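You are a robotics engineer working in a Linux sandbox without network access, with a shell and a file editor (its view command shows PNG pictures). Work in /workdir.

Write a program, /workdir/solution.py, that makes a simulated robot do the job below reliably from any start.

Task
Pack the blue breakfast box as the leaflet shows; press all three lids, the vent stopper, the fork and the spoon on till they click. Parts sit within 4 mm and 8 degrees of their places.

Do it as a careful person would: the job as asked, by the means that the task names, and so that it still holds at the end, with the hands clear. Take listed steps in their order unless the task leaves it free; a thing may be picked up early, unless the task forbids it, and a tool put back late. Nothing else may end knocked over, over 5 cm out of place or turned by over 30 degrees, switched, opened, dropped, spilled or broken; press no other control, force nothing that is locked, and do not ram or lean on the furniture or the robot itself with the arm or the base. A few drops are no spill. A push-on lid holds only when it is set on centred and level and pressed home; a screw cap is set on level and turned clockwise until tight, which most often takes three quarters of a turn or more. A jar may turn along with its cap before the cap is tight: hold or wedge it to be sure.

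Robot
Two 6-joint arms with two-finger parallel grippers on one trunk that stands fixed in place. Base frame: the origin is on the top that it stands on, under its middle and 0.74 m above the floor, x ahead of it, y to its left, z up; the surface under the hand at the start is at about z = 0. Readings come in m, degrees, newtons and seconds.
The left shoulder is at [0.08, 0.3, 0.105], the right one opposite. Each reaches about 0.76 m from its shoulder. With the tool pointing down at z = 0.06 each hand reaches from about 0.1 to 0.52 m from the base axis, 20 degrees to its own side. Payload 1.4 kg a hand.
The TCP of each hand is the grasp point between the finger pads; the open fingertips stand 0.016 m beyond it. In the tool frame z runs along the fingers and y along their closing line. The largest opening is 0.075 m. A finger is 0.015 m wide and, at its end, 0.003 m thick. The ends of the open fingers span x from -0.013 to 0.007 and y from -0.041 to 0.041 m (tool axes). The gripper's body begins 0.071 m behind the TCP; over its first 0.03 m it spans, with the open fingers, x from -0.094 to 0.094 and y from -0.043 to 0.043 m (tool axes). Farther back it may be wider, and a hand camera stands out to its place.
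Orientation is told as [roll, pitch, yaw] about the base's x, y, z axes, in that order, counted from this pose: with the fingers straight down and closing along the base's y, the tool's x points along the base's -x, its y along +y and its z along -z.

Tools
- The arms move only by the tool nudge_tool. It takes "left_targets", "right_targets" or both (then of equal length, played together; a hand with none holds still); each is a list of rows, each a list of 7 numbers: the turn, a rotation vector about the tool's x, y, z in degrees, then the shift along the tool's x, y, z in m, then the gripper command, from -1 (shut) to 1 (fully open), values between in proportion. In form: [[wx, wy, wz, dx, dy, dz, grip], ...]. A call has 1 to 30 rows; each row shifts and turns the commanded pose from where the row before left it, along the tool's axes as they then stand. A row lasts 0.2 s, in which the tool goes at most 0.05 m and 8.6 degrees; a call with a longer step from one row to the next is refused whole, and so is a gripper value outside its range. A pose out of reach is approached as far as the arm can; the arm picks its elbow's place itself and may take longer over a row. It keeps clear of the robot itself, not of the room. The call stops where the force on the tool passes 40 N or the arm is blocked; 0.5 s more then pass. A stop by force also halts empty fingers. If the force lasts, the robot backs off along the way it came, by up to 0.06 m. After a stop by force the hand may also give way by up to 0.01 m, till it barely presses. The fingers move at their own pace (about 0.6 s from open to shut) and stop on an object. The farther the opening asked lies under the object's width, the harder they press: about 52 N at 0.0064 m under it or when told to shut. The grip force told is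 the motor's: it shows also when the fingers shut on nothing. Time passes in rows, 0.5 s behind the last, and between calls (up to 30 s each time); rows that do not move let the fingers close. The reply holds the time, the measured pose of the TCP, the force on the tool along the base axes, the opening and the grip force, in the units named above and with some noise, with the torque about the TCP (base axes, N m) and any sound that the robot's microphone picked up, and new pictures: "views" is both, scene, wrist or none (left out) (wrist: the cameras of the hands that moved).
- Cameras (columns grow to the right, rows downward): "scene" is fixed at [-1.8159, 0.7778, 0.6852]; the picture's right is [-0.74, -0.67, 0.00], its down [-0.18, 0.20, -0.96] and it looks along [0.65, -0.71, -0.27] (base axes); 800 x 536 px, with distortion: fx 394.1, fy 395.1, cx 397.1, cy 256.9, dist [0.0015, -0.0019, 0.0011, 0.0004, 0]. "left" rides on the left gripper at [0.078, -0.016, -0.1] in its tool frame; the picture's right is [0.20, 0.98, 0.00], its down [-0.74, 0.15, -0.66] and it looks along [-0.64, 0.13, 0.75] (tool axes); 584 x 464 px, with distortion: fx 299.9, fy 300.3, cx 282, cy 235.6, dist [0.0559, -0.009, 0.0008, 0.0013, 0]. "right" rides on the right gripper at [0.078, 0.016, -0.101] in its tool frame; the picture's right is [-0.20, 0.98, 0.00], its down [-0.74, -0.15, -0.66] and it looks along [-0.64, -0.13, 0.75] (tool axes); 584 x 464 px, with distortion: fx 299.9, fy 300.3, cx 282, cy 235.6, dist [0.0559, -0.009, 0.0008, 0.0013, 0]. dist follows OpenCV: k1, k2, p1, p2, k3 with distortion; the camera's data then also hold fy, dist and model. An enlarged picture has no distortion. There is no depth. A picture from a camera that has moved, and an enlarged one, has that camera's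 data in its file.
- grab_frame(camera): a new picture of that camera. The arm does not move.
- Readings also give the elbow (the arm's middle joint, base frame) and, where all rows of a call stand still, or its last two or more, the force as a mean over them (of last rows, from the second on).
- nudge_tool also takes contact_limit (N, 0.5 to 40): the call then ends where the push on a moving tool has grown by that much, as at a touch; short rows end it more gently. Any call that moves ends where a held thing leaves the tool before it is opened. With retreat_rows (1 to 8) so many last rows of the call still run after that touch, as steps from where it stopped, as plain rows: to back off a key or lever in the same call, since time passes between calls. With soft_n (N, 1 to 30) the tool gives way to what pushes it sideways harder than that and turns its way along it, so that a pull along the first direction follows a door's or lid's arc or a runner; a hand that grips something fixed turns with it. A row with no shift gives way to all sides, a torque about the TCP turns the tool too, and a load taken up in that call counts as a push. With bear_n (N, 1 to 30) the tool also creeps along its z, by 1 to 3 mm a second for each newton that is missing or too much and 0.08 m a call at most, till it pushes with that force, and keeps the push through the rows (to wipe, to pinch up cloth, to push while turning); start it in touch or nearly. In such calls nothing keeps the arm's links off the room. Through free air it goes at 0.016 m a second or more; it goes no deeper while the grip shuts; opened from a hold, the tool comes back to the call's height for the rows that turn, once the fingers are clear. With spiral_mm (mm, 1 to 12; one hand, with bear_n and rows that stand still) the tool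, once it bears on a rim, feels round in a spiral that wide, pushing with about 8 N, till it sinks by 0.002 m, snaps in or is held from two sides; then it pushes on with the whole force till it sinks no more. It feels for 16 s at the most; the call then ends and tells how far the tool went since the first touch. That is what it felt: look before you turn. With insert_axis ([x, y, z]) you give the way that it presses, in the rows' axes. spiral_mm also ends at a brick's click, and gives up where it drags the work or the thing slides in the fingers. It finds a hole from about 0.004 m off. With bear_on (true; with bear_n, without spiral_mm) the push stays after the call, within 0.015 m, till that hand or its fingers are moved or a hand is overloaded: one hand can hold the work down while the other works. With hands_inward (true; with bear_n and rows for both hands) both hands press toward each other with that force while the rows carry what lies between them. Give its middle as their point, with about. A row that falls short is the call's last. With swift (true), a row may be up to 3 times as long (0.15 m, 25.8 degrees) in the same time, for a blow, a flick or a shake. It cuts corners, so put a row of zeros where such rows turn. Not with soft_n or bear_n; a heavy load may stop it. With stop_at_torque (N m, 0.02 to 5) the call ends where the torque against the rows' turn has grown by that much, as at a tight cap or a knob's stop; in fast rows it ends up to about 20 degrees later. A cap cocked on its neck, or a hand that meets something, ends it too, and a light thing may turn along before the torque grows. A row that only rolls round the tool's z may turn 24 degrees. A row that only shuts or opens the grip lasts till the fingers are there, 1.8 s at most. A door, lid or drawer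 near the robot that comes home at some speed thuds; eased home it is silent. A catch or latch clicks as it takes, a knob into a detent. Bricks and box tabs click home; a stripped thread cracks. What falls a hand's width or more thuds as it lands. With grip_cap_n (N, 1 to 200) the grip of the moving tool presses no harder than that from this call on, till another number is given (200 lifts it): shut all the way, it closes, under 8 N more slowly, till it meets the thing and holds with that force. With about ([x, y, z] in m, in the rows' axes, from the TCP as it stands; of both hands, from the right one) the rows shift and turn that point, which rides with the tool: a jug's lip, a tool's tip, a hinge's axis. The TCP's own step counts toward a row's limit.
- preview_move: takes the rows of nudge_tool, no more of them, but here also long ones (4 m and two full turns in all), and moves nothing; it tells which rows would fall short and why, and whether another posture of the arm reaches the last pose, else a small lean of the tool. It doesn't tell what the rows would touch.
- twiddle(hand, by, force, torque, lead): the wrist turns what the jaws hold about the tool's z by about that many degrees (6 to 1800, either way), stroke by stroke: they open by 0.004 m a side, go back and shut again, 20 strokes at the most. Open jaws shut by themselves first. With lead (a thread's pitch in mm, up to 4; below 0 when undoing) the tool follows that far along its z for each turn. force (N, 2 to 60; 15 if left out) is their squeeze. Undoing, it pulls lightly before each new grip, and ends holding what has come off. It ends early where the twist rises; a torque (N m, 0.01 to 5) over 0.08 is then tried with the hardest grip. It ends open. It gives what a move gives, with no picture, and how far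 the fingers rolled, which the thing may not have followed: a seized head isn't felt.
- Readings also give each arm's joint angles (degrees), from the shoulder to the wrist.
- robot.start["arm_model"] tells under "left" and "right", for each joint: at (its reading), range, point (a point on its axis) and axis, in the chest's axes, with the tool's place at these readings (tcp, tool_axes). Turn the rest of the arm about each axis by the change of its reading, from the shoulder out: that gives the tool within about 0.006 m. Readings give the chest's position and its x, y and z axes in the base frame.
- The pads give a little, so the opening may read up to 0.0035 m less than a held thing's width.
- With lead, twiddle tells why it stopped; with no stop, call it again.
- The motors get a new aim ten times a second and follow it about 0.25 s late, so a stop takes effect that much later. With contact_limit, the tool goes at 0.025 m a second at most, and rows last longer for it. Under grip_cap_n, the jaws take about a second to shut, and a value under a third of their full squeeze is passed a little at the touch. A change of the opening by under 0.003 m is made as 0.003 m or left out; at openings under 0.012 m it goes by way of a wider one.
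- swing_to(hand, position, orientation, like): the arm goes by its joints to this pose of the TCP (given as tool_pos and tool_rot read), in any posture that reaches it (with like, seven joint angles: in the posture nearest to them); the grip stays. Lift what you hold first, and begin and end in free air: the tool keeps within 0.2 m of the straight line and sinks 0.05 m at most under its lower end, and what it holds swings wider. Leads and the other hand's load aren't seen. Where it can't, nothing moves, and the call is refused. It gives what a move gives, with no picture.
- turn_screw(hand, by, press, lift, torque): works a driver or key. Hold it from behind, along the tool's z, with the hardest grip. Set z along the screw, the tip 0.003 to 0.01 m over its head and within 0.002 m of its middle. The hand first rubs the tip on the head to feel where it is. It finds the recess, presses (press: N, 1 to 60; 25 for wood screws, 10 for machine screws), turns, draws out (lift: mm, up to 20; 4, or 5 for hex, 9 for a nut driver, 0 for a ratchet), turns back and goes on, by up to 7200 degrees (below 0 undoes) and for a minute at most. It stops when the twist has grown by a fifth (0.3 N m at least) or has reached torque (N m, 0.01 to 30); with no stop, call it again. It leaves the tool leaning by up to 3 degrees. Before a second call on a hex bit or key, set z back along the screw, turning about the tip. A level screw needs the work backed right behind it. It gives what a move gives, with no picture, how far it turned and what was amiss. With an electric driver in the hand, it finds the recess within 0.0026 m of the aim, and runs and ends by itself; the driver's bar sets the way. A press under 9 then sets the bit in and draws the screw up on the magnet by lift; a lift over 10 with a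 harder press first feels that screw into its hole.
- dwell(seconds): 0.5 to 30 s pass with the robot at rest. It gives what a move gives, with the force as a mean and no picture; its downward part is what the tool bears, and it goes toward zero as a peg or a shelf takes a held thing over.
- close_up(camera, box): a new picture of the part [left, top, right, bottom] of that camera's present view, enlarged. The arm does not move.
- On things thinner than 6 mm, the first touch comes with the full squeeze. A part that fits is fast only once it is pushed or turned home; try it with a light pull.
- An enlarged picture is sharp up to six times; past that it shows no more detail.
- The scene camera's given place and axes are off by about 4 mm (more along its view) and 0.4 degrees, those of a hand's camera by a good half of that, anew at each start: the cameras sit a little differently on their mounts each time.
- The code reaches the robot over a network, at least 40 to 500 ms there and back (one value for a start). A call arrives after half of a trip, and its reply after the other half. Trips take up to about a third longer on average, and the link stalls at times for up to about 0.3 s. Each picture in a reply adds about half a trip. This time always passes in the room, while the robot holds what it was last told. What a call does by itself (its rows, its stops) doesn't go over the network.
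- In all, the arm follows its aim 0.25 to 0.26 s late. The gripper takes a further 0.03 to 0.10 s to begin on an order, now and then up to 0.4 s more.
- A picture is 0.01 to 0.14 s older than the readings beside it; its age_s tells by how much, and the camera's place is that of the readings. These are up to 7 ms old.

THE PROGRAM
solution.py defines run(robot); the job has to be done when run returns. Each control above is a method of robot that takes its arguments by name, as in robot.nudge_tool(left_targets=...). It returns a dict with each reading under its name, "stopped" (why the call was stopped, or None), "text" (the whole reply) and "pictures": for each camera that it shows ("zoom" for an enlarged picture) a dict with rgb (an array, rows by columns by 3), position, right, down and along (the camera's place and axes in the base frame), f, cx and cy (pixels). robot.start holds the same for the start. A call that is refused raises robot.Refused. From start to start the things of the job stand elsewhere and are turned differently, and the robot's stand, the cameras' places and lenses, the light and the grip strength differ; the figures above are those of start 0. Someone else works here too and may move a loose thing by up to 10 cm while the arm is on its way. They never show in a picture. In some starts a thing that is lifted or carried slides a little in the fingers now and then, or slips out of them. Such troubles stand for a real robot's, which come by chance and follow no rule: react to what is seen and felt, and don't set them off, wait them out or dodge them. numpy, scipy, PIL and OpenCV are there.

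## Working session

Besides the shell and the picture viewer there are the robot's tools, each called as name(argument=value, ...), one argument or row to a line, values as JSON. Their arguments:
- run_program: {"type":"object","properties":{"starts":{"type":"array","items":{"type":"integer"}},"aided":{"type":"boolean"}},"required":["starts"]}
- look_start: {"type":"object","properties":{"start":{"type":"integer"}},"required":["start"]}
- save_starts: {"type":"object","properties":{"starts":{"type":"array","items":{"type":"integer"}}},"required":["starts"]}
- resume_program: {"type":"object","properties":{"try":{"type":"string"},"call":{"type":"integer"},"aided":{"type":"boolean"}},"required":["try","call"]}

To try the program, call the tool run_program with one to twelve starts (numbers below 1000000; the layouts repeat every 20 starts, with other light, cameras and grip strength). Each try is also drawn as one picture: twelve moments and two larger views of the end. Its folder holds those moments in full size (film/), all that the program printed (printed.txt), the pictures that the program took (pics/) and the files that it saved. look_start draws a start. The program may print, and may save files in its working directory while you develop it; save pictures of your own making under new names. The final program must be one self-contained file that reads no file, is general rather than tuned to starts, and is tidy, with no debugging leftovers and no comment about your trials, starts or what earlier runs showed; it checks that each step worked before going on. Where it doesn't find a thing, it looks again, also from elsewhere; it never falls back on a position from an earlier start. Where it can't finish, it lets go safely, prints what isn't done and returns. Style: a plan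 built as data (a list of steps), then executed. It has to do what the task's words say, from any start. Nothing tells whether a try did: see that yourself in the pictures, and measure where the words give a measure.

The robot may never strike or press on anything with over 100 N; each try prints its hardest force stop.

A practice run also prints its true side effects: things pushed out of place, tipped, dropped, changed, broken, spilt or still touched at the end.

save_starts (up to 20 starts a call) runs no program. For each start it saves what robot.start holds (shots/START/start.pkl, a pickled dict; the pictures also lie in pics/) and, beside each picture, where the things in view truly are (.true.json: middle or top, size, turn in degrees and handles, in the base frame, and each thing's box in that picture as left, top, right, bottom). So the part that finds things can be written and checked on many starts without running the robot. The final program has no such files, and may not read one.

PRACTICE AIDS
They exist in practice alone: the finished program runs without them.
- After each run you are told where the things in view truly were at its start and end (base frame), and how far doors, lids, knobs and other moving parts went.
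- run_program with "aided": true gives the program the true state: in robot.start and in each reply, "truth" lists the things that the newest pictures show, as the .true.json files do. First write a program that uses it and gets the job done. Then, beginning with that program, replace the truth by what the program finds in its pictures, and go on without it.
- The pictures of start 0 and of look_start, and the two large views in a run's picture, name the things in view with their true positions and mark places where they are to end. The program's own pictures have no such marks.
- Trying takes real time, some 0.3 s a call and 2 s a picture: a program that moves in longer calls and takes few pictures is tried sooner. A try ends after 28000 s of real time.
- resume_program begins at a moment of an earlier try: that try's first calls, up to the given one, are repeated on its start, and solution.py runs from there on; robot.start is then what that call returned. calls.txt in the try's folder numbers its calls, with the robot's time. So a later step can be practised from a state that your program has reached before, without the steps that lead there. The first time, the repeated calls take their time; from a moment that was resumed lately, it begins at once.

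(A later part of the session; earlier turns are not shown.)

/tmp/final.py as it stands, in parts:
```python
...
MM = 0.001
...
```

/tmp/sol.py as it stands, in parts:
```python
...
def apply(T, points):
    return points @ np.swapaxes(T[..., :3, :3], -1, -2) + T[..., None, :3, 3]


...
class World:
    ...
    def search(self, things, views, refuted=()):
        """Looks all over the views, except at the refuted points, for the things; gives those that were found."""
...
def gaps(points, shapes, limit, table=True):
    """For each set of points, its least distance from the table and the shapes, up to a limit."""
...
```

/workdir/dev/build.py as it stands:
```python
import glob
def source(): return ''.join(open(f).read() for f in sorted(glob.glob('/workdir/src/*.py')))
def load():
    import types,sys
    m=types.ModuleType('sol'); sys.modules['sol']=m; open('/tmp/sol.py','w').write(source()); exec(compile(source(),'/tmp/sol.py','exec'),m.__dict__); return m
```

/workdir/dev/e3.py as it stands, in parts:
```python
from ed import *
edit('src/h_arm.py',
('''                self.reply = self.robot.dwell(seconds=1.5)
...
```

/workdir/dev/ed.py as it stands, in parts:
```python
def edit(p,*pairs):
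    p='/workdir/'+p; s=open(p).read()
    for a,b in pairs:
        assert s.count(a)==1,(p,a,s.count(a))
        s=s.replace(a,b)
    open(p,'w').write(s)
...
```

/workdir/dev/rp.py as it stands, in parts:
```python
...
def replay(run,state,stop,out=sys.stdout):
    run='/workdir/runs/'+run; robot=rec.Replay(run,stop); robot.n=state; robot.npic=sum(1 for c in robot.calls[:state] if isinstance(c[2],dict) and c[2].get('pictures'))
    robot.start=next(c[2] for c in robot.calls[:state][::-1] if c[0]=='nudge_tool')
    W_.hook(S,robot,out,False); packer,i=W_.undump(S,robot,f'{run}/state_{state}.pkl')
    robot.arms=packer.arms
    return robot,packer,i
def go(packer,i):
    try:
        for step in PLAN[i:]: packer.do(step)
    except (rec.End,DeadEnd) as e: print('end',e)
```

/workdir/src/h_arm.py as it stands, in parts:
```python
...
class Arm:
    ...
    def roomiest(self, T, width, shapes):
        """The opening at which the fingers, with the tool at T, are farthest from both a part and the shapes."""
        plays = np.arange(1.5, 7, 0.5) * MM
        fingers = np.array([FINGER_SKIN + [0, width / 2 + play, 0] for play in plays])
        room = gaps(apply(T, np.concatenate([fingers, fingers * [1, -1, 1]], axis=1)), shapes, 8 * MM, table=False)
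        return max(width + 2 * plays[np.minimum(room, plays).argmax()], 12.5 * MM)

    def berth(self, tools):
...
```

```bash
cd /workdir; cat lg; ./lg 131_start222 270 460 230
```

```text
#!/bin/bash
# lg run from to [width] : log lines whose call number lies in the range
awk -v a=${2:-0} -v b=${3:-99999} '{s=$1; gsub(/[#.]/,"",s); split(s,n,"/"); if (s !~ /^[0-9]/ || (n[1]+0>=a && n[1]+0<=b)) print}' /workdir/runs/$1/log.txt | sed -E 's/  +/ /g; s/\[ /[/g; s/-0\.0/0/g; s/\.0\b//g; s/([0-9])\. /\1 /g; s/([0-9])\.\]/\1]/g' | cut -c1-${4:-200}
 .270 r n1 [346.2 -102.1 93.3] F [-0 0 -0] w47 g52 
#271/75 sight box [-0.1 0 -0.1 1.2 0.1 0.1] m1.00 s201
#272/76 watcher box [0.2 -0.5 0.2 1.4 3.8 1.6] m0.92 s525
#272/76 held green pot lid [0 -0.1 0 0.6 0.1 -0.5] m0.90 s251
#272/76 sight box [0 0 0 0.1 0 -0.3] m0.96 s715
#272/76 sight green pot [0 0 0 -0.2 -0.2 -0.2] m0.42 s103
#272/76 onto est(58 30.4 21.6 0)
#272/76 at est(56.9 28.4 78.8 0)
 .273 r n3 cont=15 [349 -103.2 80 ] F [2 1 2] w47 g52 
 .274 r n3 cont=15 [347.8 -102.9 68.1] F [-0 -0 0] w47 g52 
#275/77 sight box [-0.2 -0.1 -0.2 0.7 -0.4 0.1] m1.00 s265
#276/78 watcher box [0.1 0.1 0 2.1 2.9 0.5] m0.87 s518
#276/78 held green pot lid [0.1 -0.4 0 -0.3 -0.1 0.6] m0.88 s251
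#276/78 sight box [-0.1 -0.1 0 -0.1 0 0.1] m0.91 s790
#276/78 sight green pot [0 0 0 -0.2 0.2 0] m0.18 s21
#276/78 onto est(58 30.4 21.6 0)
#276/78 at est(57.4 30.4 52.6 0)
 .277 r n1 cont=15 [347.3 -103 65.8] F [0 0 1] w47 g52 
 .278 r n1 cont=15 [348.1 -103.9 64.4] F [-1 -0 1] w47 g52 
 .279 r n3 cont=15 [347.3 -104.1 53.4] F [3 2 6] w47 g52 
#280/79 sight box [0 0 0.1 -0.8 0.4 -0.1] m1.00 s282
#281/80 watcher box [0 0 0 1.3 3.4 0.6] m0.84 s487 m0.85 s487
#281/80 held green pot lid [0 0 0 0 0 -0.1] m0.84 s165
#281/80 sight box [0 0 0 0.6 -0.4 -0.6] m0.90 s774
#281/80 at est(58.8 30.2 38.7 0)
#281/80 down 0.877 1.8 1.8
 .282 r n2 [347.3 -104.6 52.8] F [1 1 9] w47 g52 
#282/80 press 10 [0.1 0 0 0 -0.5 0.6]
 .283 r n2 [347.3 -105 52.4] F [3 2 13] w47 g52 
#283/80 press 15 [0.1 0 0.1 -0.1 -0.9 1]
 .284 r n2 [347.2 -104.8 52 ] F [-0 -0 14] w47 g52 
#284/80 press 20 [0.3 0.1 -0.1 0.1 -0.7 1.4]
 .285 r n2 [347.8 -104.9 51.1] F [1 1 17] w47 g52 {'heard': 'snap'}
#285/80 press 25 [0.2 0.1 0 -0.5 -0.8 2.3]
 .286 r n2 [347.3 -104.3 52.3] F [0 0 5] w47 g52 
#286/80 pressed True [0.2 -0.1 -0.3 0.2 -1 -0.7]
 .287 r n1 [346.9 -105.1 50.9] F [-3 -2 1] w52.2 g0 
 .288 r n3 [346.2 -106.4 83.7] F [-1 0 -1] w52.2 g0 
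 .290 l n17 [173.8 531.8 216 ] F [1 2 1] w74.7 g0 
 .291 r n9 [342 -156.9 150.3] F [4 1 1] w75.1 g0 
#292/81 sight box [-0.1 0 -0.4 0.6 -2.4 0.7] m1.00 s261
#292/81 sight green pot lid [0 0 0 -0.1 1.1 1.1] m1.00 s301
#292/81 seated [0 0 0 -0.5 0 1.1] est(58 30 38.2 0)
#292/81 STEP first sandwich
#292/81 carry first sandwich ('left', 2, '', 0, 0)
 .293 r n16 [166.2 -531.9 216.1] F [0 -1 0] w75.1 g0 
 .294 l n13 [329 290.2 106.8] F [0 2 2] w74.7 g0 
#295/82 sight first sandwich [0 0 -0.1 0.8 0 0.7] m0.78 s263
 .296 l n5 grip=2 [329.8 289.7 70.3] F [-1 -0 0] w55.9 g0 
#297/83 sight first sandwich [0 0 0.1 0.2 -0.3 0.1] m0.84 s256
 .298 l n2 cont=15 [331.3 291.2 62.4] F [1 -1 0] w55.9 g0 
 .299 l n3 cont=15 [329.6 288.6 48.6] F [1 0 2] w55.9 g0 
#299/83 down -0.146 [-0.3 0 -0.1 1.2 -0.6 0.1] [0 0 0]
 .300 l n1 [329.3 288.8 47.5] F [-2 0 1] w42.9 g2 
 .301 l n1 [329.4 288.8 47.5] F [-2 0 -1] w43.3 g2 
 .302 l n1 [329.4 288.9 47.5] F [-1 0 0] w56.2 g0 
 .303 l n1 cont=15 [330.2 288.9 49.3] F [3 -0 0] w56.2 g0 
 .304 l n1 [331 288.8 49.6] F [-0 -1 0] w38.1 g4 
 .305 l n1 [331 288.8 49.6] F [-0 -1 0] w38.1 g2 
 .306 l n20 [331.2 290.2 61.1] F [-1 -0 -2] w37.7 g3 
 .309 l n5 [333.9 290.4 166.8] F [-4 -0 -3] w0 g9 
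#309/83 setback the hand is empty
#309/83 find first sandwich
 .310 l n9 [291.9 359.7 200.8] F [1 1 1] w75.1 g0 
 .312 l n6 [343.3 394.4 176.5] F [-2 -2 -2] w75.1 g0 
#313/85 search first sandwich [339.5 289.1 10 ] 0.00112 m0.80 s567
#313/85 found [339.5 289.1 10 ] 0.00112
 .314 l n11 [277.6 278.9 125 ] F [2 0 2] w75.1 g0 
 .316 l n22 [318.5 359.9 139.7] F [-2 -1 -2] w75.1 g0 
 .318 l n22 [357.8 261.7 104.1] F [-4 3 -2] w75.1 g0 
#319/88 orient first sandwich 0.00292 m0.88 s760
#319/88 carry first sandwich ('left', 2, '', 0, 0)
 .320 l n7 [328.7 290.1 107.4] F [3 -1 1] w75.1 g0 
#321/89 sight first sandwich [0 -0.1 0 0.7 -0.5 0.8] m0.81 s263
 .322 l n5 grip=2 [327.5 287.5 69 ] F [-3 1 -1] w54 g0 
#323/90 sight first sandwich [0 0 -0.2 0.3 -0.7 0.2] m0.86 s256
 .324 l n2 cont=15 [329.3 288.5 62.5] F [2 -0 2] w54 g0 
 .325 l n3 cont=15 [329.3 287.1 48.7] F [-2 -0 -1] w54 g0 
#325/90 down -0.124 [0 -0.1 0 0 -0.8 0.1] [0 0 0]
 .326 l n1 [330 287.4 48.7] F [0 0 0] w37.7 g3 
 .327 l n1 [330 287.4 48.7] F [1 1 1] w37.7 g3 
 .328 l n20 [331 287 62] F [-0 1 -2] w37.7 g2 
 .329 l n4 [330.9 287.2 107.9] F [1 0 -2] w37.7 g3 
 .330 l n25 [308.1 3.8 112.5] F [-3 4 -3] w37.7 g2 
 .332 r n19 [275.9 -251.1 192.2] F [2 -2 2] w75.1 g0 
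 .333 l n1 [308.2 3.7 112.6] F [-0 0 0] w37.7 g3 
#334/91 sight box [0.3 0 -0.1 -2.3 -1.5 -0.3] m0.98 s359
#335/92 watcher box [-0.2 -0.1 -0.5 0.6 -4.2 -1.8] m0.89 s510
#335/92 held first sandwich [-0.1 -0.1 0.3 -1.2 -0.1 1.1] m0.93 s317
#335/92 sight box [0.1 0.1 0 -0.1 0.2 0.4] m0.93 s877
#335/92 at est(-37.4 -25.2 87.8 -0.1)
 .336 l n3 cont=15 [306.1 4 98.2] F [2 -2 0] w37.7 g2 
 .337 l n9 cont=15 [304.7 5 53.9] F [1 -2 -0] w37.7 g2 
#338/93 sight box [0.3 0.1 1.4 1.6 -1.1 0.2] m0.68 s386
#339/94 watcher box [0.2 0.1 0.8 2.2 -4.8 -1.5] m0.92 s547
#339/94 held first sandwich [0 -0.1 0 -0.1 0 -0.2] m1.00 s173
#339/94 sight box [0.1 -0.1 -0.4 -0.6 -0.4 -0.2] m0.75 s934
#339/94 at est(-40.5 -28.6 28.9 -0.9)
 .340 l n1 cont=15 [305.4 2.3 51.4] F [-3 4 -1] w37.7 g3 
 .341 l n1 cont=15 [306.3 1.4 49.7] F [-2 3 -1] w37.7 g2 
 .342 l n1 cont=15 [306.2 1 45.6] F [-0 -0 0] w37.7 g3 
#343/95 sight box [0.2 0 0.6 0.3 -0.5 -0.3] m0.67 s390
#344/96 watcher box [0.4 0.1 1 2 -5.6 -2.1] m0.90 s514
#344/96 held first sandwich [0 0.1 0 0 0 -0.1] m1.00 s157
#344/96 sight box [0.1 0 -0.1 -0.1 0 -0.2] m0.78 s908
#344/96 at est(-37.6 -26.2 20.8 -0.5)
#344/96 down 1.22 0.317 0.278
 .345 l n1 [306.5 1.4 44.4] F [2 -2 0] w45.9 g0 
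 .346 l n6 [306.9 1.6 104.5] F [-4 5 -2] w45.9 g0 
 .348 r n19 [169.7 -531 217.7] F [-0 2 -3] w75.1 g0 
 .349 l n11 [275.7 -22.5 165.8] F [-0 2 -2] w74.7 g0 
#350/97 sight box [-0.2 -0.1 -1.5 -1.2 1.6 0.8] m1.00 s415
#350/97 sight first sandwich [0 0 1 0.1 -1 0.1] m1.00 s269
#350/97 seated [0 0 1 1 1 0.1] est(-36.5 -26 20.6 1)
#350/97 STEP second sandwich
 .352 l n26 [169.1 532.1 218.2] F [-0 0 -1] w74.7 g0 
#353/97 allows right [166.8 4.2 41.4] None
#353/97 carry second sandwich ('right', 2.2, '', 0, 1)
#354/97 allows right [167.4 8.5 101.4] None
 .355 r n26 [170.1 8.3 103 ] F [0 2 2] w75.1 g0 
#356/98 sight second sandwich [0 0 -0.1 1.1 1 0.3] m0.93 s264
 .357 r n6 grip=2 [166.3 9.7 61 ] F [1 2 2] w54 g0 
#358/99 sight second sandwich [0 -0.1 0.2 -1.2 0.2 0.4] m0.93 s256
 .359 r n1 cont=15 [166.4 10.4 56.1] F [0 1 0] w54.8 g0 
 .360 r n3 cont=15 [167.2 9.5 42.5] F [1 1 1] w57 g0 
#360/99 down 0.396 [-0.2 -0.2 -0.2 -0.4 -1.1 -0.4] [0 0 0]
 .361 r n1 [167 9.6 42.5] F [0 0 1] w39.2 g6 
 .362 r n1 [167 9.6 42.6] F [0 -0 -0] w38.5 g2 
 .363 r n20 [167.4 9.7 55.4] F [-1 1 -3] w38.5 g3 
 .364 r n4 [166.6 9.8 102.6] F [-1 -2 -2] w38.5 g2 
#365/99 allows right [355.6 -19.9 111.5] None
#366/99 allows right [355.6 -19.9 111.5] None
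#367/99 allows right [355.6 -19.9 111.5] None
#368/99 allows right [355.6 -19.9 111.5] None
#369/99 allows right [355.6 -19.9 111.5] None
#370/99 allows right [355.6 -19.9 111.5] None
#371/99 allows right [355.6 -19.9 111.5] None
#372/99 allows right [355.6 -19.9 111.5] None
#373/99 allows right [355.6 -19.9 111.5] None
#374/99 allows right [355.6 -19.9 111.5] None
#375/99 allows right [355.6 -19.9 111.5] None
#376/99 allows right [355.6 -19.9 111.5] None
 .378 r n32 [355.3 -19 110.2] F [-4 -4 -3] w38.5 g2 
 .379 l n19 [174.4 136.5 186.5] F [2 1 2] w74.7 g0 
 .380 r n1 [355.4 -18.9 110.2] F [-2 -1 -1] w38.5 g2 
#381/100 sight box [0 0 -0.1 1.1 1.9 0.2] m1.00 s185
#382/101 watcher box [0.5 -0.1 -0.6 1.3 0.8 -0.2] m0.90 s291
#382/101 held second sandwich [0 -0.5 -0.1 -0.2 0.4 0.4] m0.97 s389
#382/101 sight box [-0.1 0 0.1 0.1 0.6 0] m0.96 s498
#382/101 at est(-36.8 25.3 84.8 0.1)
 .383 r n3 cont=15 [357.4 -17.2 101.5] F [-1 -1 0] w38.5 g2 
 .384 r n10 cont=15 [357.1 -17.4 55.5] F [-2 -3 -0] w38.5 g2 
#385/102 sight box [-0.4 0 0.1 0.2 0.4 0.1] m1.00 s340
#386/103 watcher box [-0.1 0.1 -0.3 1.5 1.9 -0.3] m0.92 s294
#386/103 held second sandwich [0 0 0 -0.1 0 -0.1] m0.98 s198
#386/103 sight box [-0.2 0 0 0 0.4 -0.1] m0.96 s636
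#386/103 at est(-36.4 27.4 30.4 -0.1)
 .387 r n1 cont=15 [356.2 -16.1 50.9] F [0 -0 0] w38.5 g2 
 .388 r n1 cont=15 [356.6 -16.7 48.7] F [1 1 0] w38.5 g2 
 .389 r n1 cont=15 [358.3 -16.2 45.5] F [5 6 2] w38.5 g2 
#390/104 sight box [-0.1 0 0 -0.2 0.4 0.6] m1.00 s288
#391/105 watcher box [-0.3 0.1 -0.3 1.3 2.6 0] m0.90 s262
#391/105 held second sandwich [0 -0.6 0 -0.2 0 -0.1] m0.98 s171
#391/105 sight box [0 0.1 0 0.1 0.3 0] m0.95 s554
#391/105 at est(-37.4 28.9 20.2 -0.3)
#391/105 down 2.12 -0.323 -0.442
 .392 r n1 [356.8 -16.6 44.6] F [2 1 0] w55.5 g0 
 .393 r n6 [358.2 -16.1 106.9] F [-0 -1 -1] w55.5 g0 
 .394 l n19 [167.8 530.6 215 ] F [-0 -2 -2] w74.7 g0 
 .395 r n10 [306.7 30.1 153.7] F [-2 -6 -3] w74.7 g0 
#396/106 sight box [0 -0.1 -1.7 3.7 -0.6 -0.5] m1.00 s430
#396/106 sight second sandwich [0 0 -0.3 -1.2 0.4 0.1] m0.99 s279
#396/106 seated [0 0 -0.3 0.3 -0.6 0.1] est(-37.8 27.6 20.6 -0.4)
#396/106 STEP red pot lid
 .397 r n8 [252.8 -96.8 187.4] F [-0 4 1] w74.7 g0 
#398/107 sight box [0 0 0 0.8 -0.2 0] m1.00 s499
#398/107 sight red pot lid [0 0 0 -0.3 0 0.6] m1.00 s301
#398/107 seated [0 0 0 -0.8 -1.3 0.6] est(59.5 -30.9 37.8 0)
#398/107 STEP green pot lid
 .399 r n2 [299.2 -103.5 155.7] F [-1 -3 -2] w74.7 g0 
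#400/108 sight box [-0.1 0 0.2 -0.4 1 -0.3] m1.00 s501
#400/108 sight green pot lid [0 0 0.1 -0.4 0.3 0.7] m0.99 s301
#400/108 seated [0 0 0.1 -0.9 0.2 0.7] est(57.8 29.6 37.9 0)
#400/108 STEP first sandwich
 .401 r n5 [275.4 23.8 167 ] F [-1 -4 -2] w74.7 g0 
#402/109 sight box [0 0 -0.2 0.3 -0.1 0] m1.00 s329
#402/109 sight first sandwich [0 0 -1.5 -6.7 1.7 0.3] m0.96 s269
#402/109 seated [0 0 -1.5 0.5 -5.9 0.3] est(-36.9 -32.9 20.8 -1.5)
#402/109 carry first sandwich None
 .404 r n26 [165.6 -534 216.7] F [2 -3 2] w74.7 g0 
```

```bash
cd /workdir; cat dev/rp.py; ls runs/131_start222 | tr '\n' ' '; sed -n 1,120p src/c_shape.py | head -130; grep -n "FINGERS\|PALM\b\|BRACKET" src/d_parts.py src/c_shape.py src/b_chain.py src/e_view.py
```

```text
"""Replays a run from one of its saved states."""
from base import *
import wrap as W_
def replay(run,state,stop,out=sys.stdout):
    run='/workdir/runs/'+run; robot=rec.Replay(run,stop); robot.n=state; robot.npic=sum(1 for c in robot.calls[:state] if isinstance(c[2],dict) and c[2].get('pictures'))
    robot.start=next(c[2] for c in robot.calls[:state][::-1] if c[0]=='nudge_tool')
    W_.hook(S,robot,out,False); packer,i=W_.undump(S,robot,f'{run}/state_{state}.pkl')
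    robot.arms=packer.arms
    return robot,packer,i
def go(packer,i):
    try:
        for step in PLAN[i:]: packer.do(step)
    except (rec.End,DeadEnd) as e: print('end',e)
calls.pkl calls.txt film film.png log.txt pics printed.txt solution.py source.py state_111.pkl state_142.pkl state_177.pkl state_226.pkl state_292.pkl state_34.pkl state_350.pkl state_396.pkl state_398.pkl state_400.pkl state_72.pkl 

# -------------------------------------------------------------------- shapes

def block(x, y, z):
    """The corners of a cuboid; each argument holds its two bounds."""
    return np.array([(a, b, c) for a in x for b in y for c in z], float)


def ring(length, width, radius, z, x=0.0, y=0.0, steps=4):
    """The outline of a rounded rectangle at height z."""
    angle = (np.arange(4)[:, None] + np.linspace(0, 1, steps + 1)).ravel() * np.pi / 2
    corner = np.repeat([[1, 1], [-1, 1], [-1, -1], [1, -1]], steps + 1, axis=0)
    flat = corner * [length / 2 - radius, width / 2 - radius] + radius * np.c_[np.cos(angle), np.sin(angle)]
    return np.c_[flat + [x, y], np.full(len(flat), z)]


def oval(length, width, z, x=0.0, y=0.0, steps=32):
    angle = np.arange(steps) * 2 * np.pi / steps
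    return np.c_[x + length / 2 * np.cos(angle), y + width / 2 * np.sin(angle), np.full(steps, z)]


def lathe(*levels, steps=32):
    """A round solid from its (diameter, height) levels."""
    return np.vstack([oval(d, d, z, steps=steps) for d, z in levels])


def prism(outline, low, high):
    return np.array([(x, y, z) for x, y, *_ in outline for z in (low, high)], float)


def bar(x, y, z, bevel):
    """A cuboid with bevelled edges."""
    inner = np.array([x, y, z]) + [bevel, -bevel]
    return np.vstack([block(*np.where(np.arange(3)[:, None] == axis, [x, y, z], inner)) for axis in range(3)])


class Shape:
    """A union of convex solids, with sample points along the edges that show.

    The edges are those of the outline solids, if these are given apart, those of
    the loops, which are drawn on the underside or on faces that look up, and that of a mouth.
    keep picks among the edges by their ends. A smooth shape shows no creases.
    """

    def __init__(self, solids, outline=None, loops=(), mouth=(), spacing=3.0, keep=None, smooth=False):
        self.solids = [s * MM for s in solids]
        self.planes = [np.unique(ConvexHull(s).equations.round(6), axis=0) for s in self.solids]
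        self.corners = np.vstack(self.solids)
        self.low, self.high = self.corners.min(0), self.corners.max(0)
        self.middle, self.radius = (self.low + self.high) / 2, norm(self.high - self.low) / 2
        edges = [(a, b, *[UP if a[2] else -UP] * 2) for loop in loops for a, b in zip(loop, np.roll(loop, 1, axis=0))]
        edges += [(a, b, UP, unit(np.cross(UP, a - b))) for a, b in zip(mouth, np.roll(mouth, 1, axis=0))]
        for solid in solids if outline is None else outline:
            hull = ConvexHull(solid)
            normal = hull.equations[:, :3]
            edges += [(*solid[np.delete(hull.simplices[i], k)], normal[i], normal[j])
                      for (i, k), j in np.ndenumerate(hull.neighbors) if i < j and normal[i] @ normal[j] < 0.9999]
        a, b, first, second = np.moveaxis(np.array([e for e in edges if not keep or keep(e[0], e[1])]), 1, 0)
        count = np.ceil(norm(b - a) / spacing).astype(int)
        edge = np.repeat(np.arange(len(a)), count)
        share = np.concatenate([(np.arange(n) + 0.5) / n for n in count if n])
        self.points = (a[edge] + share[:, None] * (b - a)[edge]) * MM
        self.tangents = unit(b - a)[edge]
        self.faces = np.stack([first[edge], second[edge]])
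        self.lengths = norm(b - a)[edge] / count[edge] * MM
        bend = (first * second).sum(1)[edge]
        self.sharp = (bend < 0.8) & (not smooth) | (bend > 0.9999)
        apart = self.points[self.sharp] - self.points[:, None]
        across = norm(np.cross(apart, self.tangents[:, None]))
        parallel = np.abs(self.tangents @ self.tangents[self.sharp].T) > 0.9
        beside = parallel & (across > 0.6 * MM) & (across > 0.45 * norm(apart))
        self.rooms = np.where(beside, across, 1).min(1, initial=1)

    def skin(self, spacing):
        """Points all over the solids' faces, closer together on small solids."""
        points = [self.corners]
        for solid in self.solids:
            step = max(spacing, norm(np.ptp(solid, axis=0)) / 14)
            for a, b, c in solid[ConvexHull(solid).simplices]:
                count = int(max(norm(b - a), norm(c - a), norm(c - b)) / step) + 1
                shares = np.array([(i, j) for i in range(count + 1) for j in range(count + 1 - i)]) / count
                points.append(a + shares @ [b - a, c - a])
        points = np.vstack(points)
        return points[np.unique(np.round(points / spacing), axis=0, return_index=True)[1]]

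    def distance(self, points):
        """How far points lie outside; less than the truth near corners."""
        return np.min([(points @ p[:, :3].T + p[:, 3]).max(-1) for p in self.planes], axis=0)

    def hides(self, eye, points, grow):
        """Whether the shape, grown by a margin, lies between eye and each point."""
        hidden = np.zeros(len(points), bool)
        near = np.flatnonzero(norm(np.cross(unit(points - eye), self.middle - eye)) < self.radius + 2 * abs(grow))
        for p in self.planes if len(near) else ():
            start = p[:, :3] @ eye + p[:, 3] - grow
            gain = start - (points[near] @ p[:, :3].T + p[:, 3] - grow)
            crossing = start / np.where(gain == 0, 1e-12, gain)
            enter = np.where(gain >= 0, crossing, 0).max(1).clip(0)
            hidden[near] |= enter < np.where(gain < 0, crossing, 1).min(1).clip(None, 1)
        return hidden

    def hides_at(self, T, eye, points, grow):
        """The same, with the shape at the pose T."""
        local = inverse(T)
        return self.hides(apply(local, eye)[0], apply(local, points), grow)

    def edges(self, eye, blur=0.0):
        """The samples that show from eye, their outward ways, and which bound the whole shape.

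        A crease that lies within the angle blur of another edge is left out.
        """
        facing = (self.faces * (eye - self.points)).sum(-1) > 0
        rim = facing[0] != facing[1]
        shown = np.flatnonzero(rim | (facing[0] & self.sharp & (self.rooms > blur * norm(eye - self.points))))
        shown = shown[~self.hides(eye, self.points[shown], -0.2 * MM)]
        ray = self.points[shown] - eye
        outward = unit(np.cross(ray, self.tangents[shown]))
        outward *= np.where((outward * self.faces[:, shown].sum(0)).sum(1) < 0, -1, 1)[:, None]
        return shown, outward, rim[shown] & ~self.hides(eye, eye + 3 * (ray + 0.8 * MM * outward), 0)
src/d_parts.py:30:FINGERS = [Shape([solid * [1, side, 1] for solid in FINGER]) for side in (1, -1)]
src/d_parts.py:31:PALM = Shape([block((-92, 10), (-60, 60), (-100, -65))], spacing=8)
src/d_parts.py:32:BRACKET = Shape([block((-75, 98), (-43, 43), (-125, -85)), block((-80, -5), (-38, 38), (-205, -125))], spacing=10)
src/d_parts.py:39:    return [(FINGERS[0], tool @ shift(y=opening / 2)), (FINGERS[1], tool @ shift(y=-opening / 2)), (PALM, tool)]
```

```bash
cd /workdir; cat src/d_parts.py
```

```text
def slab(length, width, radius, low, high, steps=4):
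    return prism(ring(length, width, radius, 0, steps=steps), low, high)


def plate(length):
    """A divider's plate, with its chamfered corners."""
    side = ((length / 2 - 2, 0), (length / 2, 2), (length / 2, 43.6), (length / 2 - 2, 45.6))
    return np.array([(x, sign * y, z) for x in (-1.5, 1.5) for sign in (1, -1) for y, z in side])


@cache
def sandwich(width):
    return Shape([np.vstack([slab(96.8, width, 5, 1.5, 29.5, 2), slab(93.8, width - 3, 4, 0, 31, 2)])], smooth=True)


def mirrored(*solids):
    """The solids and their mirror images in y."""
    return [np.array(solid, float) * [1, side, 1] for solid in solids for side in (1, -1)]


def cuts(*levels):
    """A finger's solids from its (z, back, thickness) levels."""
    faces = [block((back, 7), (0, thickness), [z]) for z, back, thickness in levels]
    return [np.vstack(pair) for pair in zip(faces, faces[1:])]


FINGER = cuts((16, -6, 3), (-15, -33, 8.5), (-38, -54, 20), (-44, -76, 24), (-60, -98, 36), (-85, -98, 45))
FINGERS = [Shape([solid * [1, side, 1] for solid in FINGER]) for side in (1, -1)]
PALM = Shape([block((-92, 10), (-60, 60), (-100, -65))], spacing=8)
BRACKET = Shape([block((-75, 98), (-43, 43), (-125, -85)), block((-80, -5), (-38, 38), (-205, -125))], spacing=10)
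LINK = Shape([lathe((80, 0), (80, 130), steps=8)], spacing=50)
TIP = np.vstack([block((-5.6, 5.55), (37.5, 40.25), [14.75]), block((-27.6, 5.8), (37.6, 44.5), [-10.25])])
FINGERTIPS = Shape(mirrored(TIP), spacing=1.0, keep=lambda a, b: max(a[2], b[2]) > 0)


def hand_shapes(tool, opening):
    return [(FINGERS[0], tool @ shift(y=opening / 2)), (FINGERS[1], tool @ shift(y=-opening / 2)), (PALM, tool)]


BOX_CORNER = np.array([(88, 59.2), (90, 61.6), (95.6, 56), (93.2, 54)])
BOX = Shape([block((-93, 93), (-59, 59), (0, 4)), block((93.2, 95.6), (-56, 56), (0, 56)),
             block((-95.6, -93.2), (-56, 56), (0, 56)), block((89.5, 94), (-5.5, 5.5), (0, 52)),
             *mirrored(block((-90, 90), (59.2, 61.6), (0, 56)), block((14.5, 25.5), (55.5, 60), (0, 52)),
                       prism(BOX_CORNER, 0, 56), prism(BOX_CORNER * [-1, 1], 0, 56))],
            outline=[slab(191.2, 123.2, 8, 14, 56)], mouth=ring(186.4, 118.4, 5.6, 56), spacing=4,
            keep=lambda a, b: max(a[2], b[2]) > 50)
LONG_DIVIDER = Shape([plate(116), *mirrored(block((0, 5.5), (2, 5), (0, 45)))], outline=[plate(116)])
SHORT_DIVIDER = Shape([plate(70)])
POT = Shape([lathe((38.2, 0), (42.1, 2), (42.3, 35.8))], loops=[oval(38, 38, 35.8)])
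POT_LID = Shape([lathe((48.3, 0), (48.3, 9.5), (47.8, 10.1), (46.8, 10.3))], loops=[oval(43.5, 43.5, 0)])
SANDWICH = sandwich(43.3)
FORK_PRINT = np.array([(-68.5, -3.3), (19, -3.3), (35.2, -12.2), (42, -12.2),
                       (42, 12.2), (35.2, 12.2), (19, 3.3), (-68.5, 3.3)])
LID_PLATE = slab(199.1, 131.3, 8.5, 0, 11.1)
BOX_LID = Shape([LID_PLATE, bar((-30, 30), (-6, 6), (10, 31), 1),
                 *mirrored(*(block((x - 3, x + 3), (33.7, 52.3), (11, 22)) for x in (-57, 12)))], outline=[LID_PLATE],
                loops=[oval(48.8, 29.6, 11.1, 43.9, 43), np.c_[FORK_PRINT - [0, 43], [11.1] * 8],
                       oval(8.8, 8.8, 11.1, 74, steps=12)])
STOPPER = Shape([lathe((18.4, 5), (18.4, 15), (17.2, 16.4), (14.4, 17)), lathe((8, 0), (8, 5), steps=12)], spacing=1.5)
STEM = bar((-68.5, 20), (-6, 6), (0, 9), 0.8)
FORK = Shape([STEM, prism(np.vstack(mirrored([(19, 5, 0), (35.5, 12.2, 0), (68.5, 11, 0)])), 2.5, 6.5)],
             smooth=True, spacing=2.5, keep=lambda a, b: min(a[0], b[0]) < 60)
SPOON = Shape([STEM, np.vstack([oval(48.5, 30, 8.5, 44), oval(48.5, 30, 7, 44), oval(29, 18, 2, 44)])],
              smooth=True, spacing=2.5)
BOARD = Shape([slab(300, 300, 15, 0, 10)], spacing=8, smooth=True)
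LEAFLET = Shape([np.vstack([block((-96.5, 96.5), (-210, 210), [0]), block((44, 50), (-210, 210), [265])])], spacing=10)
HOLDER = Shape([block((-9, 9), (-5, 5), (0, 16))])
RAIL = Shape([block((-3, 3), (-32, 32), (-8, 0))])
POLE = Shape([lathe((120, 0), (120, 90), steps=12), lathe((90, 0), (90, 600), steps=12)], spacing=20)
FOOT = Shape([block((-45, 45), (-105, 105), (0, 22)), block((-45, 45), (-45, 45), (0, 120))], spacing=10)


UPRIGHT, LEANING, ON_SIDE, OVER = (0, 0, 0), (0, 44, 0), (0, 90, 0), (180, 0, 0)


@dataclass(eq=False)
class Kind:
    """What things of one kind have in common; lengths in mm and angles in degrees.

    period: the turn after which it is the same, in rad (0 if round).
    floor, level: the usual height of its underside, and the height over that at which it is looked for.
    grips: for each way that it can lie: the fingertips' place, their closing line's turn from y, and the width there.
    squeeze: the grip's most force in N.
    soft: whether it gives way to the fingers.
    lean: how far it may lean.
    reach: how far from a first guess its edges are looked for.
    marks: pairs of points that differ in lightness unless it is half a turn off.
    stands: the fixtures that it rests in at first.
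    rolls: how far the closing line may slope.
    sure: the match below which it is looked at more closely.
    sway: how far it may swing in the fingers when it slides.
    """
    shape: Shape
    period: float
    floor: float
    level: float
    grips: dict = field(default_factory=lambda: {UPRIGHT: []})
    squeeze: float = 200
    soft: bool = False
    lean: float = 0.3
    reach: float = 12
    marks: tuple = ()
    stands: tuple = ()
    rolls: tuple = (0,)
    sure: float = 0.5
    sway: float = 10

    @cached_property
    def rests(self):
        """Its poses on a floor, upright first."""
        rests = [turn(np.radians(side)) @ shift(z=-self.shape.middle[2]) for side in self.grips]
        return [shift(z=-apply(T, self.shape.corners)[:, 2].min()) @ T for T in rests]

    @property
    def stable(self):
        """Whether it stands on its own."""
        return np.ptp(self.shape.corners, axis=0)[:2].min() > 10 * MM

    @property
    def portable(self):
        return bool(self.grips[UPRIGHT])

    def period_at(self, rest):
        """The turn about the vertical after which it is the same, when it lies in this way."""
        return self.period if abs(rest[2, 2]) > 0.9 else WHOLE

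    def tilts(self, T):
        """How far a pose is tilted from each of the rests."""
        ups = np.array([rest[2, :3] for rest in self.rests])
        return np.arccos((ups @ T[2, :3]).clip(-1, 1)) if self.period else np.abs(np.arccos(ups[:, 2]) - lean_of(T))

    def rest_of(self, T):
        """The number of the rest that is nearest to a pose."""
        return int(self.tilts(T).argmin())


def round_grips(width, upright, lying, over, along=0):
    """Grips across a round thing, from the height of the fingertips for each way that it lies."""
    return {UPRIGHT: [((0, 0, upright), 0, width)], ON_SIDE: [((along, 0, lying), 0, width)],
            OVER: [((0, 0, over), 0, width)]}


def streak(start, end, aside):
    """Points along a line, each paired with one beside it."""
    line = np.linspace(start, end, 8)
    return np.stack([line, line + aside], axis=1) * MM


HALF, WHOLE = np.pi, 2 * np.pi
SLOTS = [streak((91, 0, 25), (91, 0, 50), (0, aside, 0)) for aside in (14, -14)] + [
    streak((20, y, 25), (20, y, 50), (aside, 0, 0)) for y in (-57, 57) for aside in (14, -14)]
RIBS = [streak((3.5, y, 45), (5, y, 45), (0, 4 * y, 0)) for y in (-3.5, 3.5)] + [
    streak((5.7, y, 10), (5.7, y, 40), (0, 3, 0)) for y in range(-9, 9, 3)]
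PRINTS = [streak((30, 43, 11), (58, 43, 11), (0, -21, 0)), streak((72, 0, 11), (76, 0, 11), (0, 12, 0))]
POT_GRIPS = round_grips(41, 23, 16, 20) | {ON_SIDE: [((0, 0, 16), 0, 41), ((0, 0, 1.5), 90, 36)]}
CUTLERY_GRIPS = {UPRIGHT: [((-20, 0, z), 0, 12) for z in (0, 3)]}
RAILS = [(RAIL, shift(x * MM)) for x in (-55, 15)]
KINDS = {
    'leaflet': Kind(LEAFLET, HALF, 0, 0, reach=25),
    'board': Kind(BOARD, HALF / 2, 0, 10),
    'box': Kind(BOX, WHOLE, 0, 40, marks=SLOTS),
    'long divider': Kind(LONG_DIVIDER, WHOLE, 10, 45, {UPRIGHT: [((0, y, 31), 90, 3) for y in (-22, 22)]}, reach=3,
                         marks=RIBS, stands=[(HOLDER, shift(y=y * MM)) for y in (-35, 35)], sure=1),
    'short divider': Kind(SHORT_DIVIDER, HALF, 10, 45, {UPRIGHT: [((0, y, 31), 90, 3) for y in (0, -10, 10)]}, reach=3,
                          stands=[(HOLDER, shift(y=y * MM)) for y in (-21, 21)], sure=1),
    'pot': Kind(POT, 0, 5, 20, POT_GRIPS, 10, lean=8, sure=0.85),
    'pot lid': Kind(POT_LID, 0, 5, 7, round_grips(48, 3.5, 19, 3.5), lean=8, sure=0.8),
    'sandwich': Kind(SANDWICH, HALF, 5, 25, {UPRIGHT: [((x, 0, 21), 0, 43) for x in (0, -10, 10)]}, 2, True, lean=8,
                     rolls=(0, -8, 8, -16, 16)),
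    'box lid': Kind(BOX_LID, WHOLE, 8, 10, {UPRIGHT: [((0, 0, 15), 0, 12)]}, lean=4, marks=PRINTS),
    'stopper': Kind(STOPPER, 0, 2, 12, round_grips(18, 8, 4.5, 8.5, 2.5) | {LEANING: [((1.7, 0, 6.5), 0, 18)]},
                    lean=8, reach=8, sure=1, sway=0.5),
    'fork': Kind(FORK, WHOLE, 18, 5, CUTLERY_GRIPS, lean=1, stands=RAILS),
    'spoon': Kind(SPOON, WHOLE, 18, 5, CUTLERY_GRIPS, lean=1, stands=RAILS),
}
```

```bash
cd /workdir; ./py - <<'EOF' 2>&1 | tail -30
from rp import *
import io
orig=S.Arm.roomiest
def roomiest(self,T,width,shapes):
    plays = np.arange(1.5, 7, 0.5) * MM
    fingers = np.array([S.FINGER_SKIN + [0, width / 2 + play, 0] for play in plays])
    a=S.gaps(apply(T,fingers),shapes,8*MM,table=False); b=S.gaps(apply(T,fingers*[1,-1,1]),shapes,8*MM,table=False)
    r=orig(self,T,width,shapes)
    print('width',round(width*1000,1),'A',(a*1000).round(1),'B',(b*1000).round(1),'->',round(r*1000,1))
    return r
S.Arm.roomiest=roomiest
robot,packer,i=replay('131_start222',292,396,io.StringIO())
go(packer,i)
EOF
```

```text
width 43.0 A [8. 8. 8. 8. 8. 8. 8. 8. 8. 8. 8.] B [8. 8. 8. 8. 8. 8. 8. 8. 8. 8. 8.] -> 56.0
width 43.0 A [8. 8. 8. 8. 8. 8. 8. 8. 8. 8. 8.] B [8. 8. 8. 8. 8. 8. 8. 8. 8. 8. 8.] -> 56.0
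width 43.0 A [8. 8. 8. 8. 8. 8. 8. 8. 8. 8. 8.] B [8. 8. 8. 8. 8. 8. 8. 8. 8. 8. 8.] -> 56.0
width 43.0 A [8. 8. 8. 8. 8. 8. 8. 8. 8. 8. 8.] B [8. 8. 8. 8. 8. 8. 8. 8. 8. 8. 8.] -> 56.0
width 43.0 A [8. 8. 8. 8. 8. 8. 8. 8. 8. 8. 8.] B [ 2.   1.5  1.   0.5 -0.  -0.4 -0.7 -1.2 -1.2 -1.1 -1.1] -> 46.0
width 43.0 A [8. 8. 8. 8. 8. 8. 8. 8. 8. 8. 8.] B [8. 8. 8. 8. 8. 8. 8. 8. 8. 8. 8.] -> 56.0
width 43.0 A [8. 8. 8. 8. 8. 8. 8. 8. 8. 8. 8.] B [8. 8. 8. 8. 8. 8. 8. 8. 8. 8. 8.] -> 56.0
width 43.0 A [5.4 4.9 4.5 4.2 3.7 3.2 2.7 2.2 1.7 1.2 0.9] B [-1.2 -1.2 -1.1 -1.2 -1.2 -1.2 -1.1 -1.2 -1.2 -1.1 -1. ] -> 56.0
end 
```

```bash
cd /workdir; cat dev/ed.py; grep -l "no room" runs/*/printed.txt | xargs -I{} sh -c 'echo {}; cat {} | cut -c1-160'; echo; grep -H "carry .*sandwich None" runs/*/log.txt | cut -c1-120 | tail -30; ls runs | wc -l; df -h /workdir | tail -1
```

```text
def edit(p,*pairs):
    p='/workdir/'+p; s=open(p).read()
    for a,b in pairs:
        assert s.count(a)==1,(p,a,s.count(a))
        s=s.replace(a,b)
    open(p,'w').write(s)
def between(p,start,end,new):
    p='/workdir/'+p; s=open(p).read(); assert s.count(start)==1,(start,s.count(start)); a=s.index(start); b=s.index(end,a+1) if end else len(s)
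    open(p,'w').write(s[:a]+new+s[b:])
runs/028_start35/printed.txt
/tmp/sol.py:1418: RuntimeWarning: invalid value encountered in scalar subtract
  detour = (self.start.least + self.goal.least).min() - self.start.least.min() - self.goal.least.min()
Stopped, as there is no room to take the first sandwich. Not done: first sandwich, second sandwich, box lid, stopper, fork, spoon
runs/028_start38/printed.txt
/tmp/sol.py:1418: RuntimeWarning: invalid value encountered in scalar subtract
  detour = (self.start.least + self.goal.least).min() - self.start.least.min() - self.goal.least.min()
Stopped, as there is no room to take the first sandwich. Not done: first sandwich, second sandwich, box lid, stopper, fork, spoon
runs/101_start250/printed.txt
Stopped, as there is no room to shift the second sandwich. Not done: second sandwich, box lid, stopper, fork, spoon
runs/131_start222/printed.txt
Stopped, as there is no room to shift the first sandwich. Not done: first sandwich, box lid, stopper, fork, spoon

runs/028_start21/log.txt:#359/113 carry second sandwich None
runs/028_start26/log.txt:#262/82 carry second sandwich None
runs/028_start35/log.txt:#265/81 carry first sandwich None
runs/028_start38/log.txt:#300/91 carry first sandwich None
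runs/057_start86/log.txt:#517/149 carry second sandwich None
runs/131_start222/log.txt:#402/109 carry first sandwich None
287
/dev/vda        252G   20G   63G  24% /
```

```bash
cd /workdir; cat > dev/rel.py <<'EOF'
import re,glob,sys
import numpy as np
rows=[]
for f in sorted(glob.glob('/workdir/runs/*/log.txt')):
    run=f.split('/')[-2]
    if int(run[:3])<int(sys.argv[1]): continue
    L=open(f).read().split('\n'); step=None; w=None; first=None
    for i,l in enumerate(L):
        m=re.search(r'STEP (.*)',l)
        if m: step=m[1]; w=None
        if step and 'sandwich' in step:
            if re.search(r'^#\S+ down [-\d.e]+ [-\d.e]+ [-\d.e]+$',l):
                for k in L[i+1:i+3]:
                    m=re.search(r' w([\d.]+) g0',k)
                    if m: w=float(m[1]); break
            m=re.search(r'seated \[([^\]]*)\]',l)
            if m:
                v=[float(x) for x in m[1].split()]
                rows.append((run,step,w,v[2],v[3],v[4])); w=None
import collections
big=[r for r in rows if np.hypot(r[4],r[5])>2.5]
print(len(rows),len(big))
for r in big: print(r)
ws=[r[2] for r in rows if r[2]]
print(np.histogram(ws,bins=[40,45,47,49,51,53,55,60]))
print([r for r in rows if r[2] and r[2]>52])
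EOF
./py rel.py 85
```

```text
44 3
('102_start249', 'first sandwich', 46.5, 0.4, 2.8, 0.0)
('131_start214', 'first sandwich', None, -0.0, -0.2, -2.7)
('131_start222', 'first sandwich', None, -1.5, 0.5, -5.9)
(array([ 0, 25,  0,  1,  0,  0,  1]), array([40, 45, 47, 49, 51, 53, 55, 60]))
[('131_start222', 'second sandwich', 55.5, -0.3, 0.3, -0.6)]
```

```bash
cd /workdir; ls runs/101_start250; head -c 900 runs/101_start250/calls.txt; echo; tail -n 40 runs/101_start250/calls.txt | cut -c1-200; cat dev/cl.py; ls runs | cut -c1-3 | uniq -c | tr '\n' ' '
```

```text
calls.txt
film
film.png
pics
printed.txt
solution.py
1 4.0 s nudge_tool
2 4.2 s close_up
3 6.9 s nudge_tool
4 7.1 s close_up
5 9.2 s nudge_tool
6 9.4 s close_up
7 12.1 s nudge_tool
8 12.3 s close_up
9 19.1 s nudge_tool
10 20.5 s nudge_tool
11 20.7 s close_up
12 23.6 s nudge_tool
13 23.8 s close_up
14 26.0 s nudge_tool
15 26.1 s close_up
16 30.1 s nudge_tool
17 30.4 s close_up
18 34.7 s nudge_tool
19 34.9 s close_up
20 37.4 s nudge_tool
21 37.6 s close_up
22 39.9 s nudge_tool
23 40.2 s close_up
24 43.0 s nudge_tool
25 43.2 s close_up
26 49.9 s nudge_tool
27 51.2 s nudge_tool
28 51.4 s close_up
29 53.9 s nudge_tool
30 54.1 s close_up
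31 56.2 s nudge_tool
32 56.4 s close_up
33 60.3 s nudge_tool
34 60.6 s close_up
35 85.0 s nudge_tool
36 91.7 s nudge_tool
37 94.8 s nudge_tool
38 94.9 s close_up
39 100.1 s nudge_tool
40 100.2 s close_up
41 105.6 s nudge_tool
42 105.8 s close_up
43 113.4 s nudge_tool
44 113.5 s close_up
45 115.3 s nudge_tool
46 
435 878.4 s nudge_tool
436 878.6 s close_up
437 883.2 s nudge_tool
438 883.5 s close_up
439 891.4 s nudge_tool
440 892.3 s nudge_tool
441 892.5 s close_up
442 896.1 s nudge_tool
443 896.2 s close_up
444 898.9 s nudge_tool
445 899.0 s close_up
446 900.9 s nudge_tool
447 901.0 s close_up
448 909.4 s nudge_tool
449 909.6 s close_up
450 911.4 s nudge_tool
451 911.6 s close_up
452 912.8 s nudge_tool
453 914.9 s nudge_tool
454 916.0 s nudge_tool
455 916.8 s nudge_tool
456 917.9 s nudge_tool
457 919.6 s nudge_tool
458 923.7 s nudge_tool
459 923.9 s close_up
460 925.6 s nudge_tool
461 925.8 s close_up
462 932.0 s nudge_tool
463 932.2 s close_up
464 937.8 s nudge_tool
465 938.0 s close_up
466 946.0 s nudge_tool
467 946.2 s close_up
468 949.7 s nudge_tool
469 949.9 s close_up
470 952.5 s nudge_tool
471 952.7 s close_up
472 954.6 s nudge_tool
473 954.7 s close_up
474 961.5 s nudge_tool
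"""cl.py run from to: raw calls"""
import sys,rec,numpy as np
np.set_printoptions(precision=1,suppress=True)
st,calls=rec.load('/workdir/runs/'+sys.argv[1]); a=int(sys.argv[2]); b=int(sys.argv[3]) if len(sys.argv)>3 else len(calls)
if a<0: a+=len(calls)
for i,(n,k,r) in enumerate(calls,1):
    if a<=i<=b and n in('nudge_tool','dwell') and isinstance(r,dict):
        h='left' if 'left_targets' in k else 'right' if 'right_targets' in k else h
        print(i,n[0],h[0],len(k.get(h+'_targets',[])),'t%.1f'%r['t'],np.array(r[h+'_tool_pos'])*1000,np.round(r[h+'_ft_force']),'w%.1f g%.1f'%(r[h+'_width']*1000,r[h+'_gripper_force']),(r['stopped'] or '')[11:62],r.get('heard') or '')
      1 002       1 003       1 004       2 005       1 006       1 007      12 008       2 009       2 010       3 011       2 012       2 013       2 014       1 015       6 016       1 017       8 018       1 019       6 020       1 021       1 022       1 023       1 024       1 025       1 026       1 027       6 028       1 029       1 030       1 031       1 032       1 033       1 034       1 035       1 036       1 037       1 038       1 039       6 040      12 041       1 042       1 043       1 044       1 045       1 046       1 047       1 048       1 049       1 050       1 051       1 052       1 053       1 054       1 055       1 056      12 057       1 058       1 059       1 060       1 061       1 062      12 063       1 064      12 065       1 066       1 067       1 068       1 069       1 070       1 071       1 072       1 073       1 074      12 075       1 076       1 077      12 078      12 079       1 080       1 081       1 082      12 083       1 084       1 085       1 086       1 087       1 088       1 089       1 090       1 091       1 092       1 093       1 094       1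 095       1 096       1 097       1 098       1 099       1 100      12 101       2 102       1 103       1 104       1 105       1 106       1 107       1 108       1 109       1 110       1 111       1 112       1 113       1 114       1 115       1 116       1 117       1 118       1 119       1 120       1 121       1 122       1 123       1 124       1 125       1 126       1 127       1 128       1 129       1 130      12 131 
```

```bash
cd /workdir; ls runs/101_start250/pics | tail -8; cat dev/sp.py; ls -d runs/1[0-3]*start250 runs/1[0-3]*start249
```

```text
514_zoom.json
514_zoom.png
517_zoom.json
517_zoom.png
519_zoom.json
519_zoom.png
521_zoom.json
521_zoom.png
"""sp.py run call1 call2 ... : shows the pictures by call number"""
import sys,cv2,numpy as np
run=sys.argv[1]; ims=[]
for a in sys.argv[2:]:
    im=cv2.imread(f'/workdir/runs/{run}/pics/{int(a):03d}_zoom.png'); im=cv2.resize(im,(584,464),interpolation=cv2.INTER_AREA); cv2.putText(im,a,(8,24),0,0.8,(0,255,255),2); ims.append(im)
c=3 if len(ims)>4 else 2
while len(ims)%c: ims.append(ims[0]*0)
out=np.vstack([np.hstack(ims[i:i+c]) for i in range(0,len(ims),c)])
if out.shape[1]>1500: out=cv2.resize(out,None,fx=1500/out.shape[1],fy=1500/out.shape[1],interpolation=cv2.INTER_AREA)
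cv2.imwrite('/workdir/v/a.png',out)
runs/101_start249
runs/101_start250
runs/102_start249
runs/102_start250
runs/103_start249
runs/104_start250
runs/105_start249
runs/106_start250
runs/107_start250
runs/108_start250
runs/109_start250
runs/110_start250
runs/111_start250
runs/112_start250
runs/114_start250
runs/118_start250
runs/119_start250
runs/120_start250
runs/122_start250
runs/123_start250
runs/125_start250
runs/126_start250
runs/127_start250
runs/128_start250
runs/131_start249
runs/131_start250
```

```bash
cd /workdir; ./py - <<'EOF'
from ed import *
edit('src/h_arm.py',("""        return max(width + 2 * plays[np.minimum(room, plays).argmax()], 12.5 * MM)
""","""        return max(width + 2 * plays[np.minimum(np.minimum.accumulate(room), plays).argmax()], 12.5 * MM)
"""))
EOF
cat dev/stub.py; cat dev/resume.txt; cat dev/final.py; cmp dev/stub.py solution.py && echo stub
```

```text
import sys; sys.path.insert(0,'/workdir/dev')
from wrap import run
102_start249 158 1
"""Writes the standalone program (no notes)."""
import re,sys,ast,build
s=build.source()
s=s.replace("def note(*words):\n    pass\n\n\n","")
s=''.join(l for l in s.splitlines(True) if not re.match(r'\s*note\(',l) and '# dev' not in l)
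assert 'note' not in s
ast.parse(s)
open(sys.argv[1] if len(sys.argv)>1 else '/workdir/solution.py','w').write(s)
print(len(s.splitlines()),'lines')
stub
```

```bash
cd /workdir; : > dev/resume.txt; grep -n "resume" dev/wrap.py | head
```

```text
67:            l=min((l.split() for l in open('/workdir/dev/resume.txt') if l.strip()),key=off); print(l,file=f)
```

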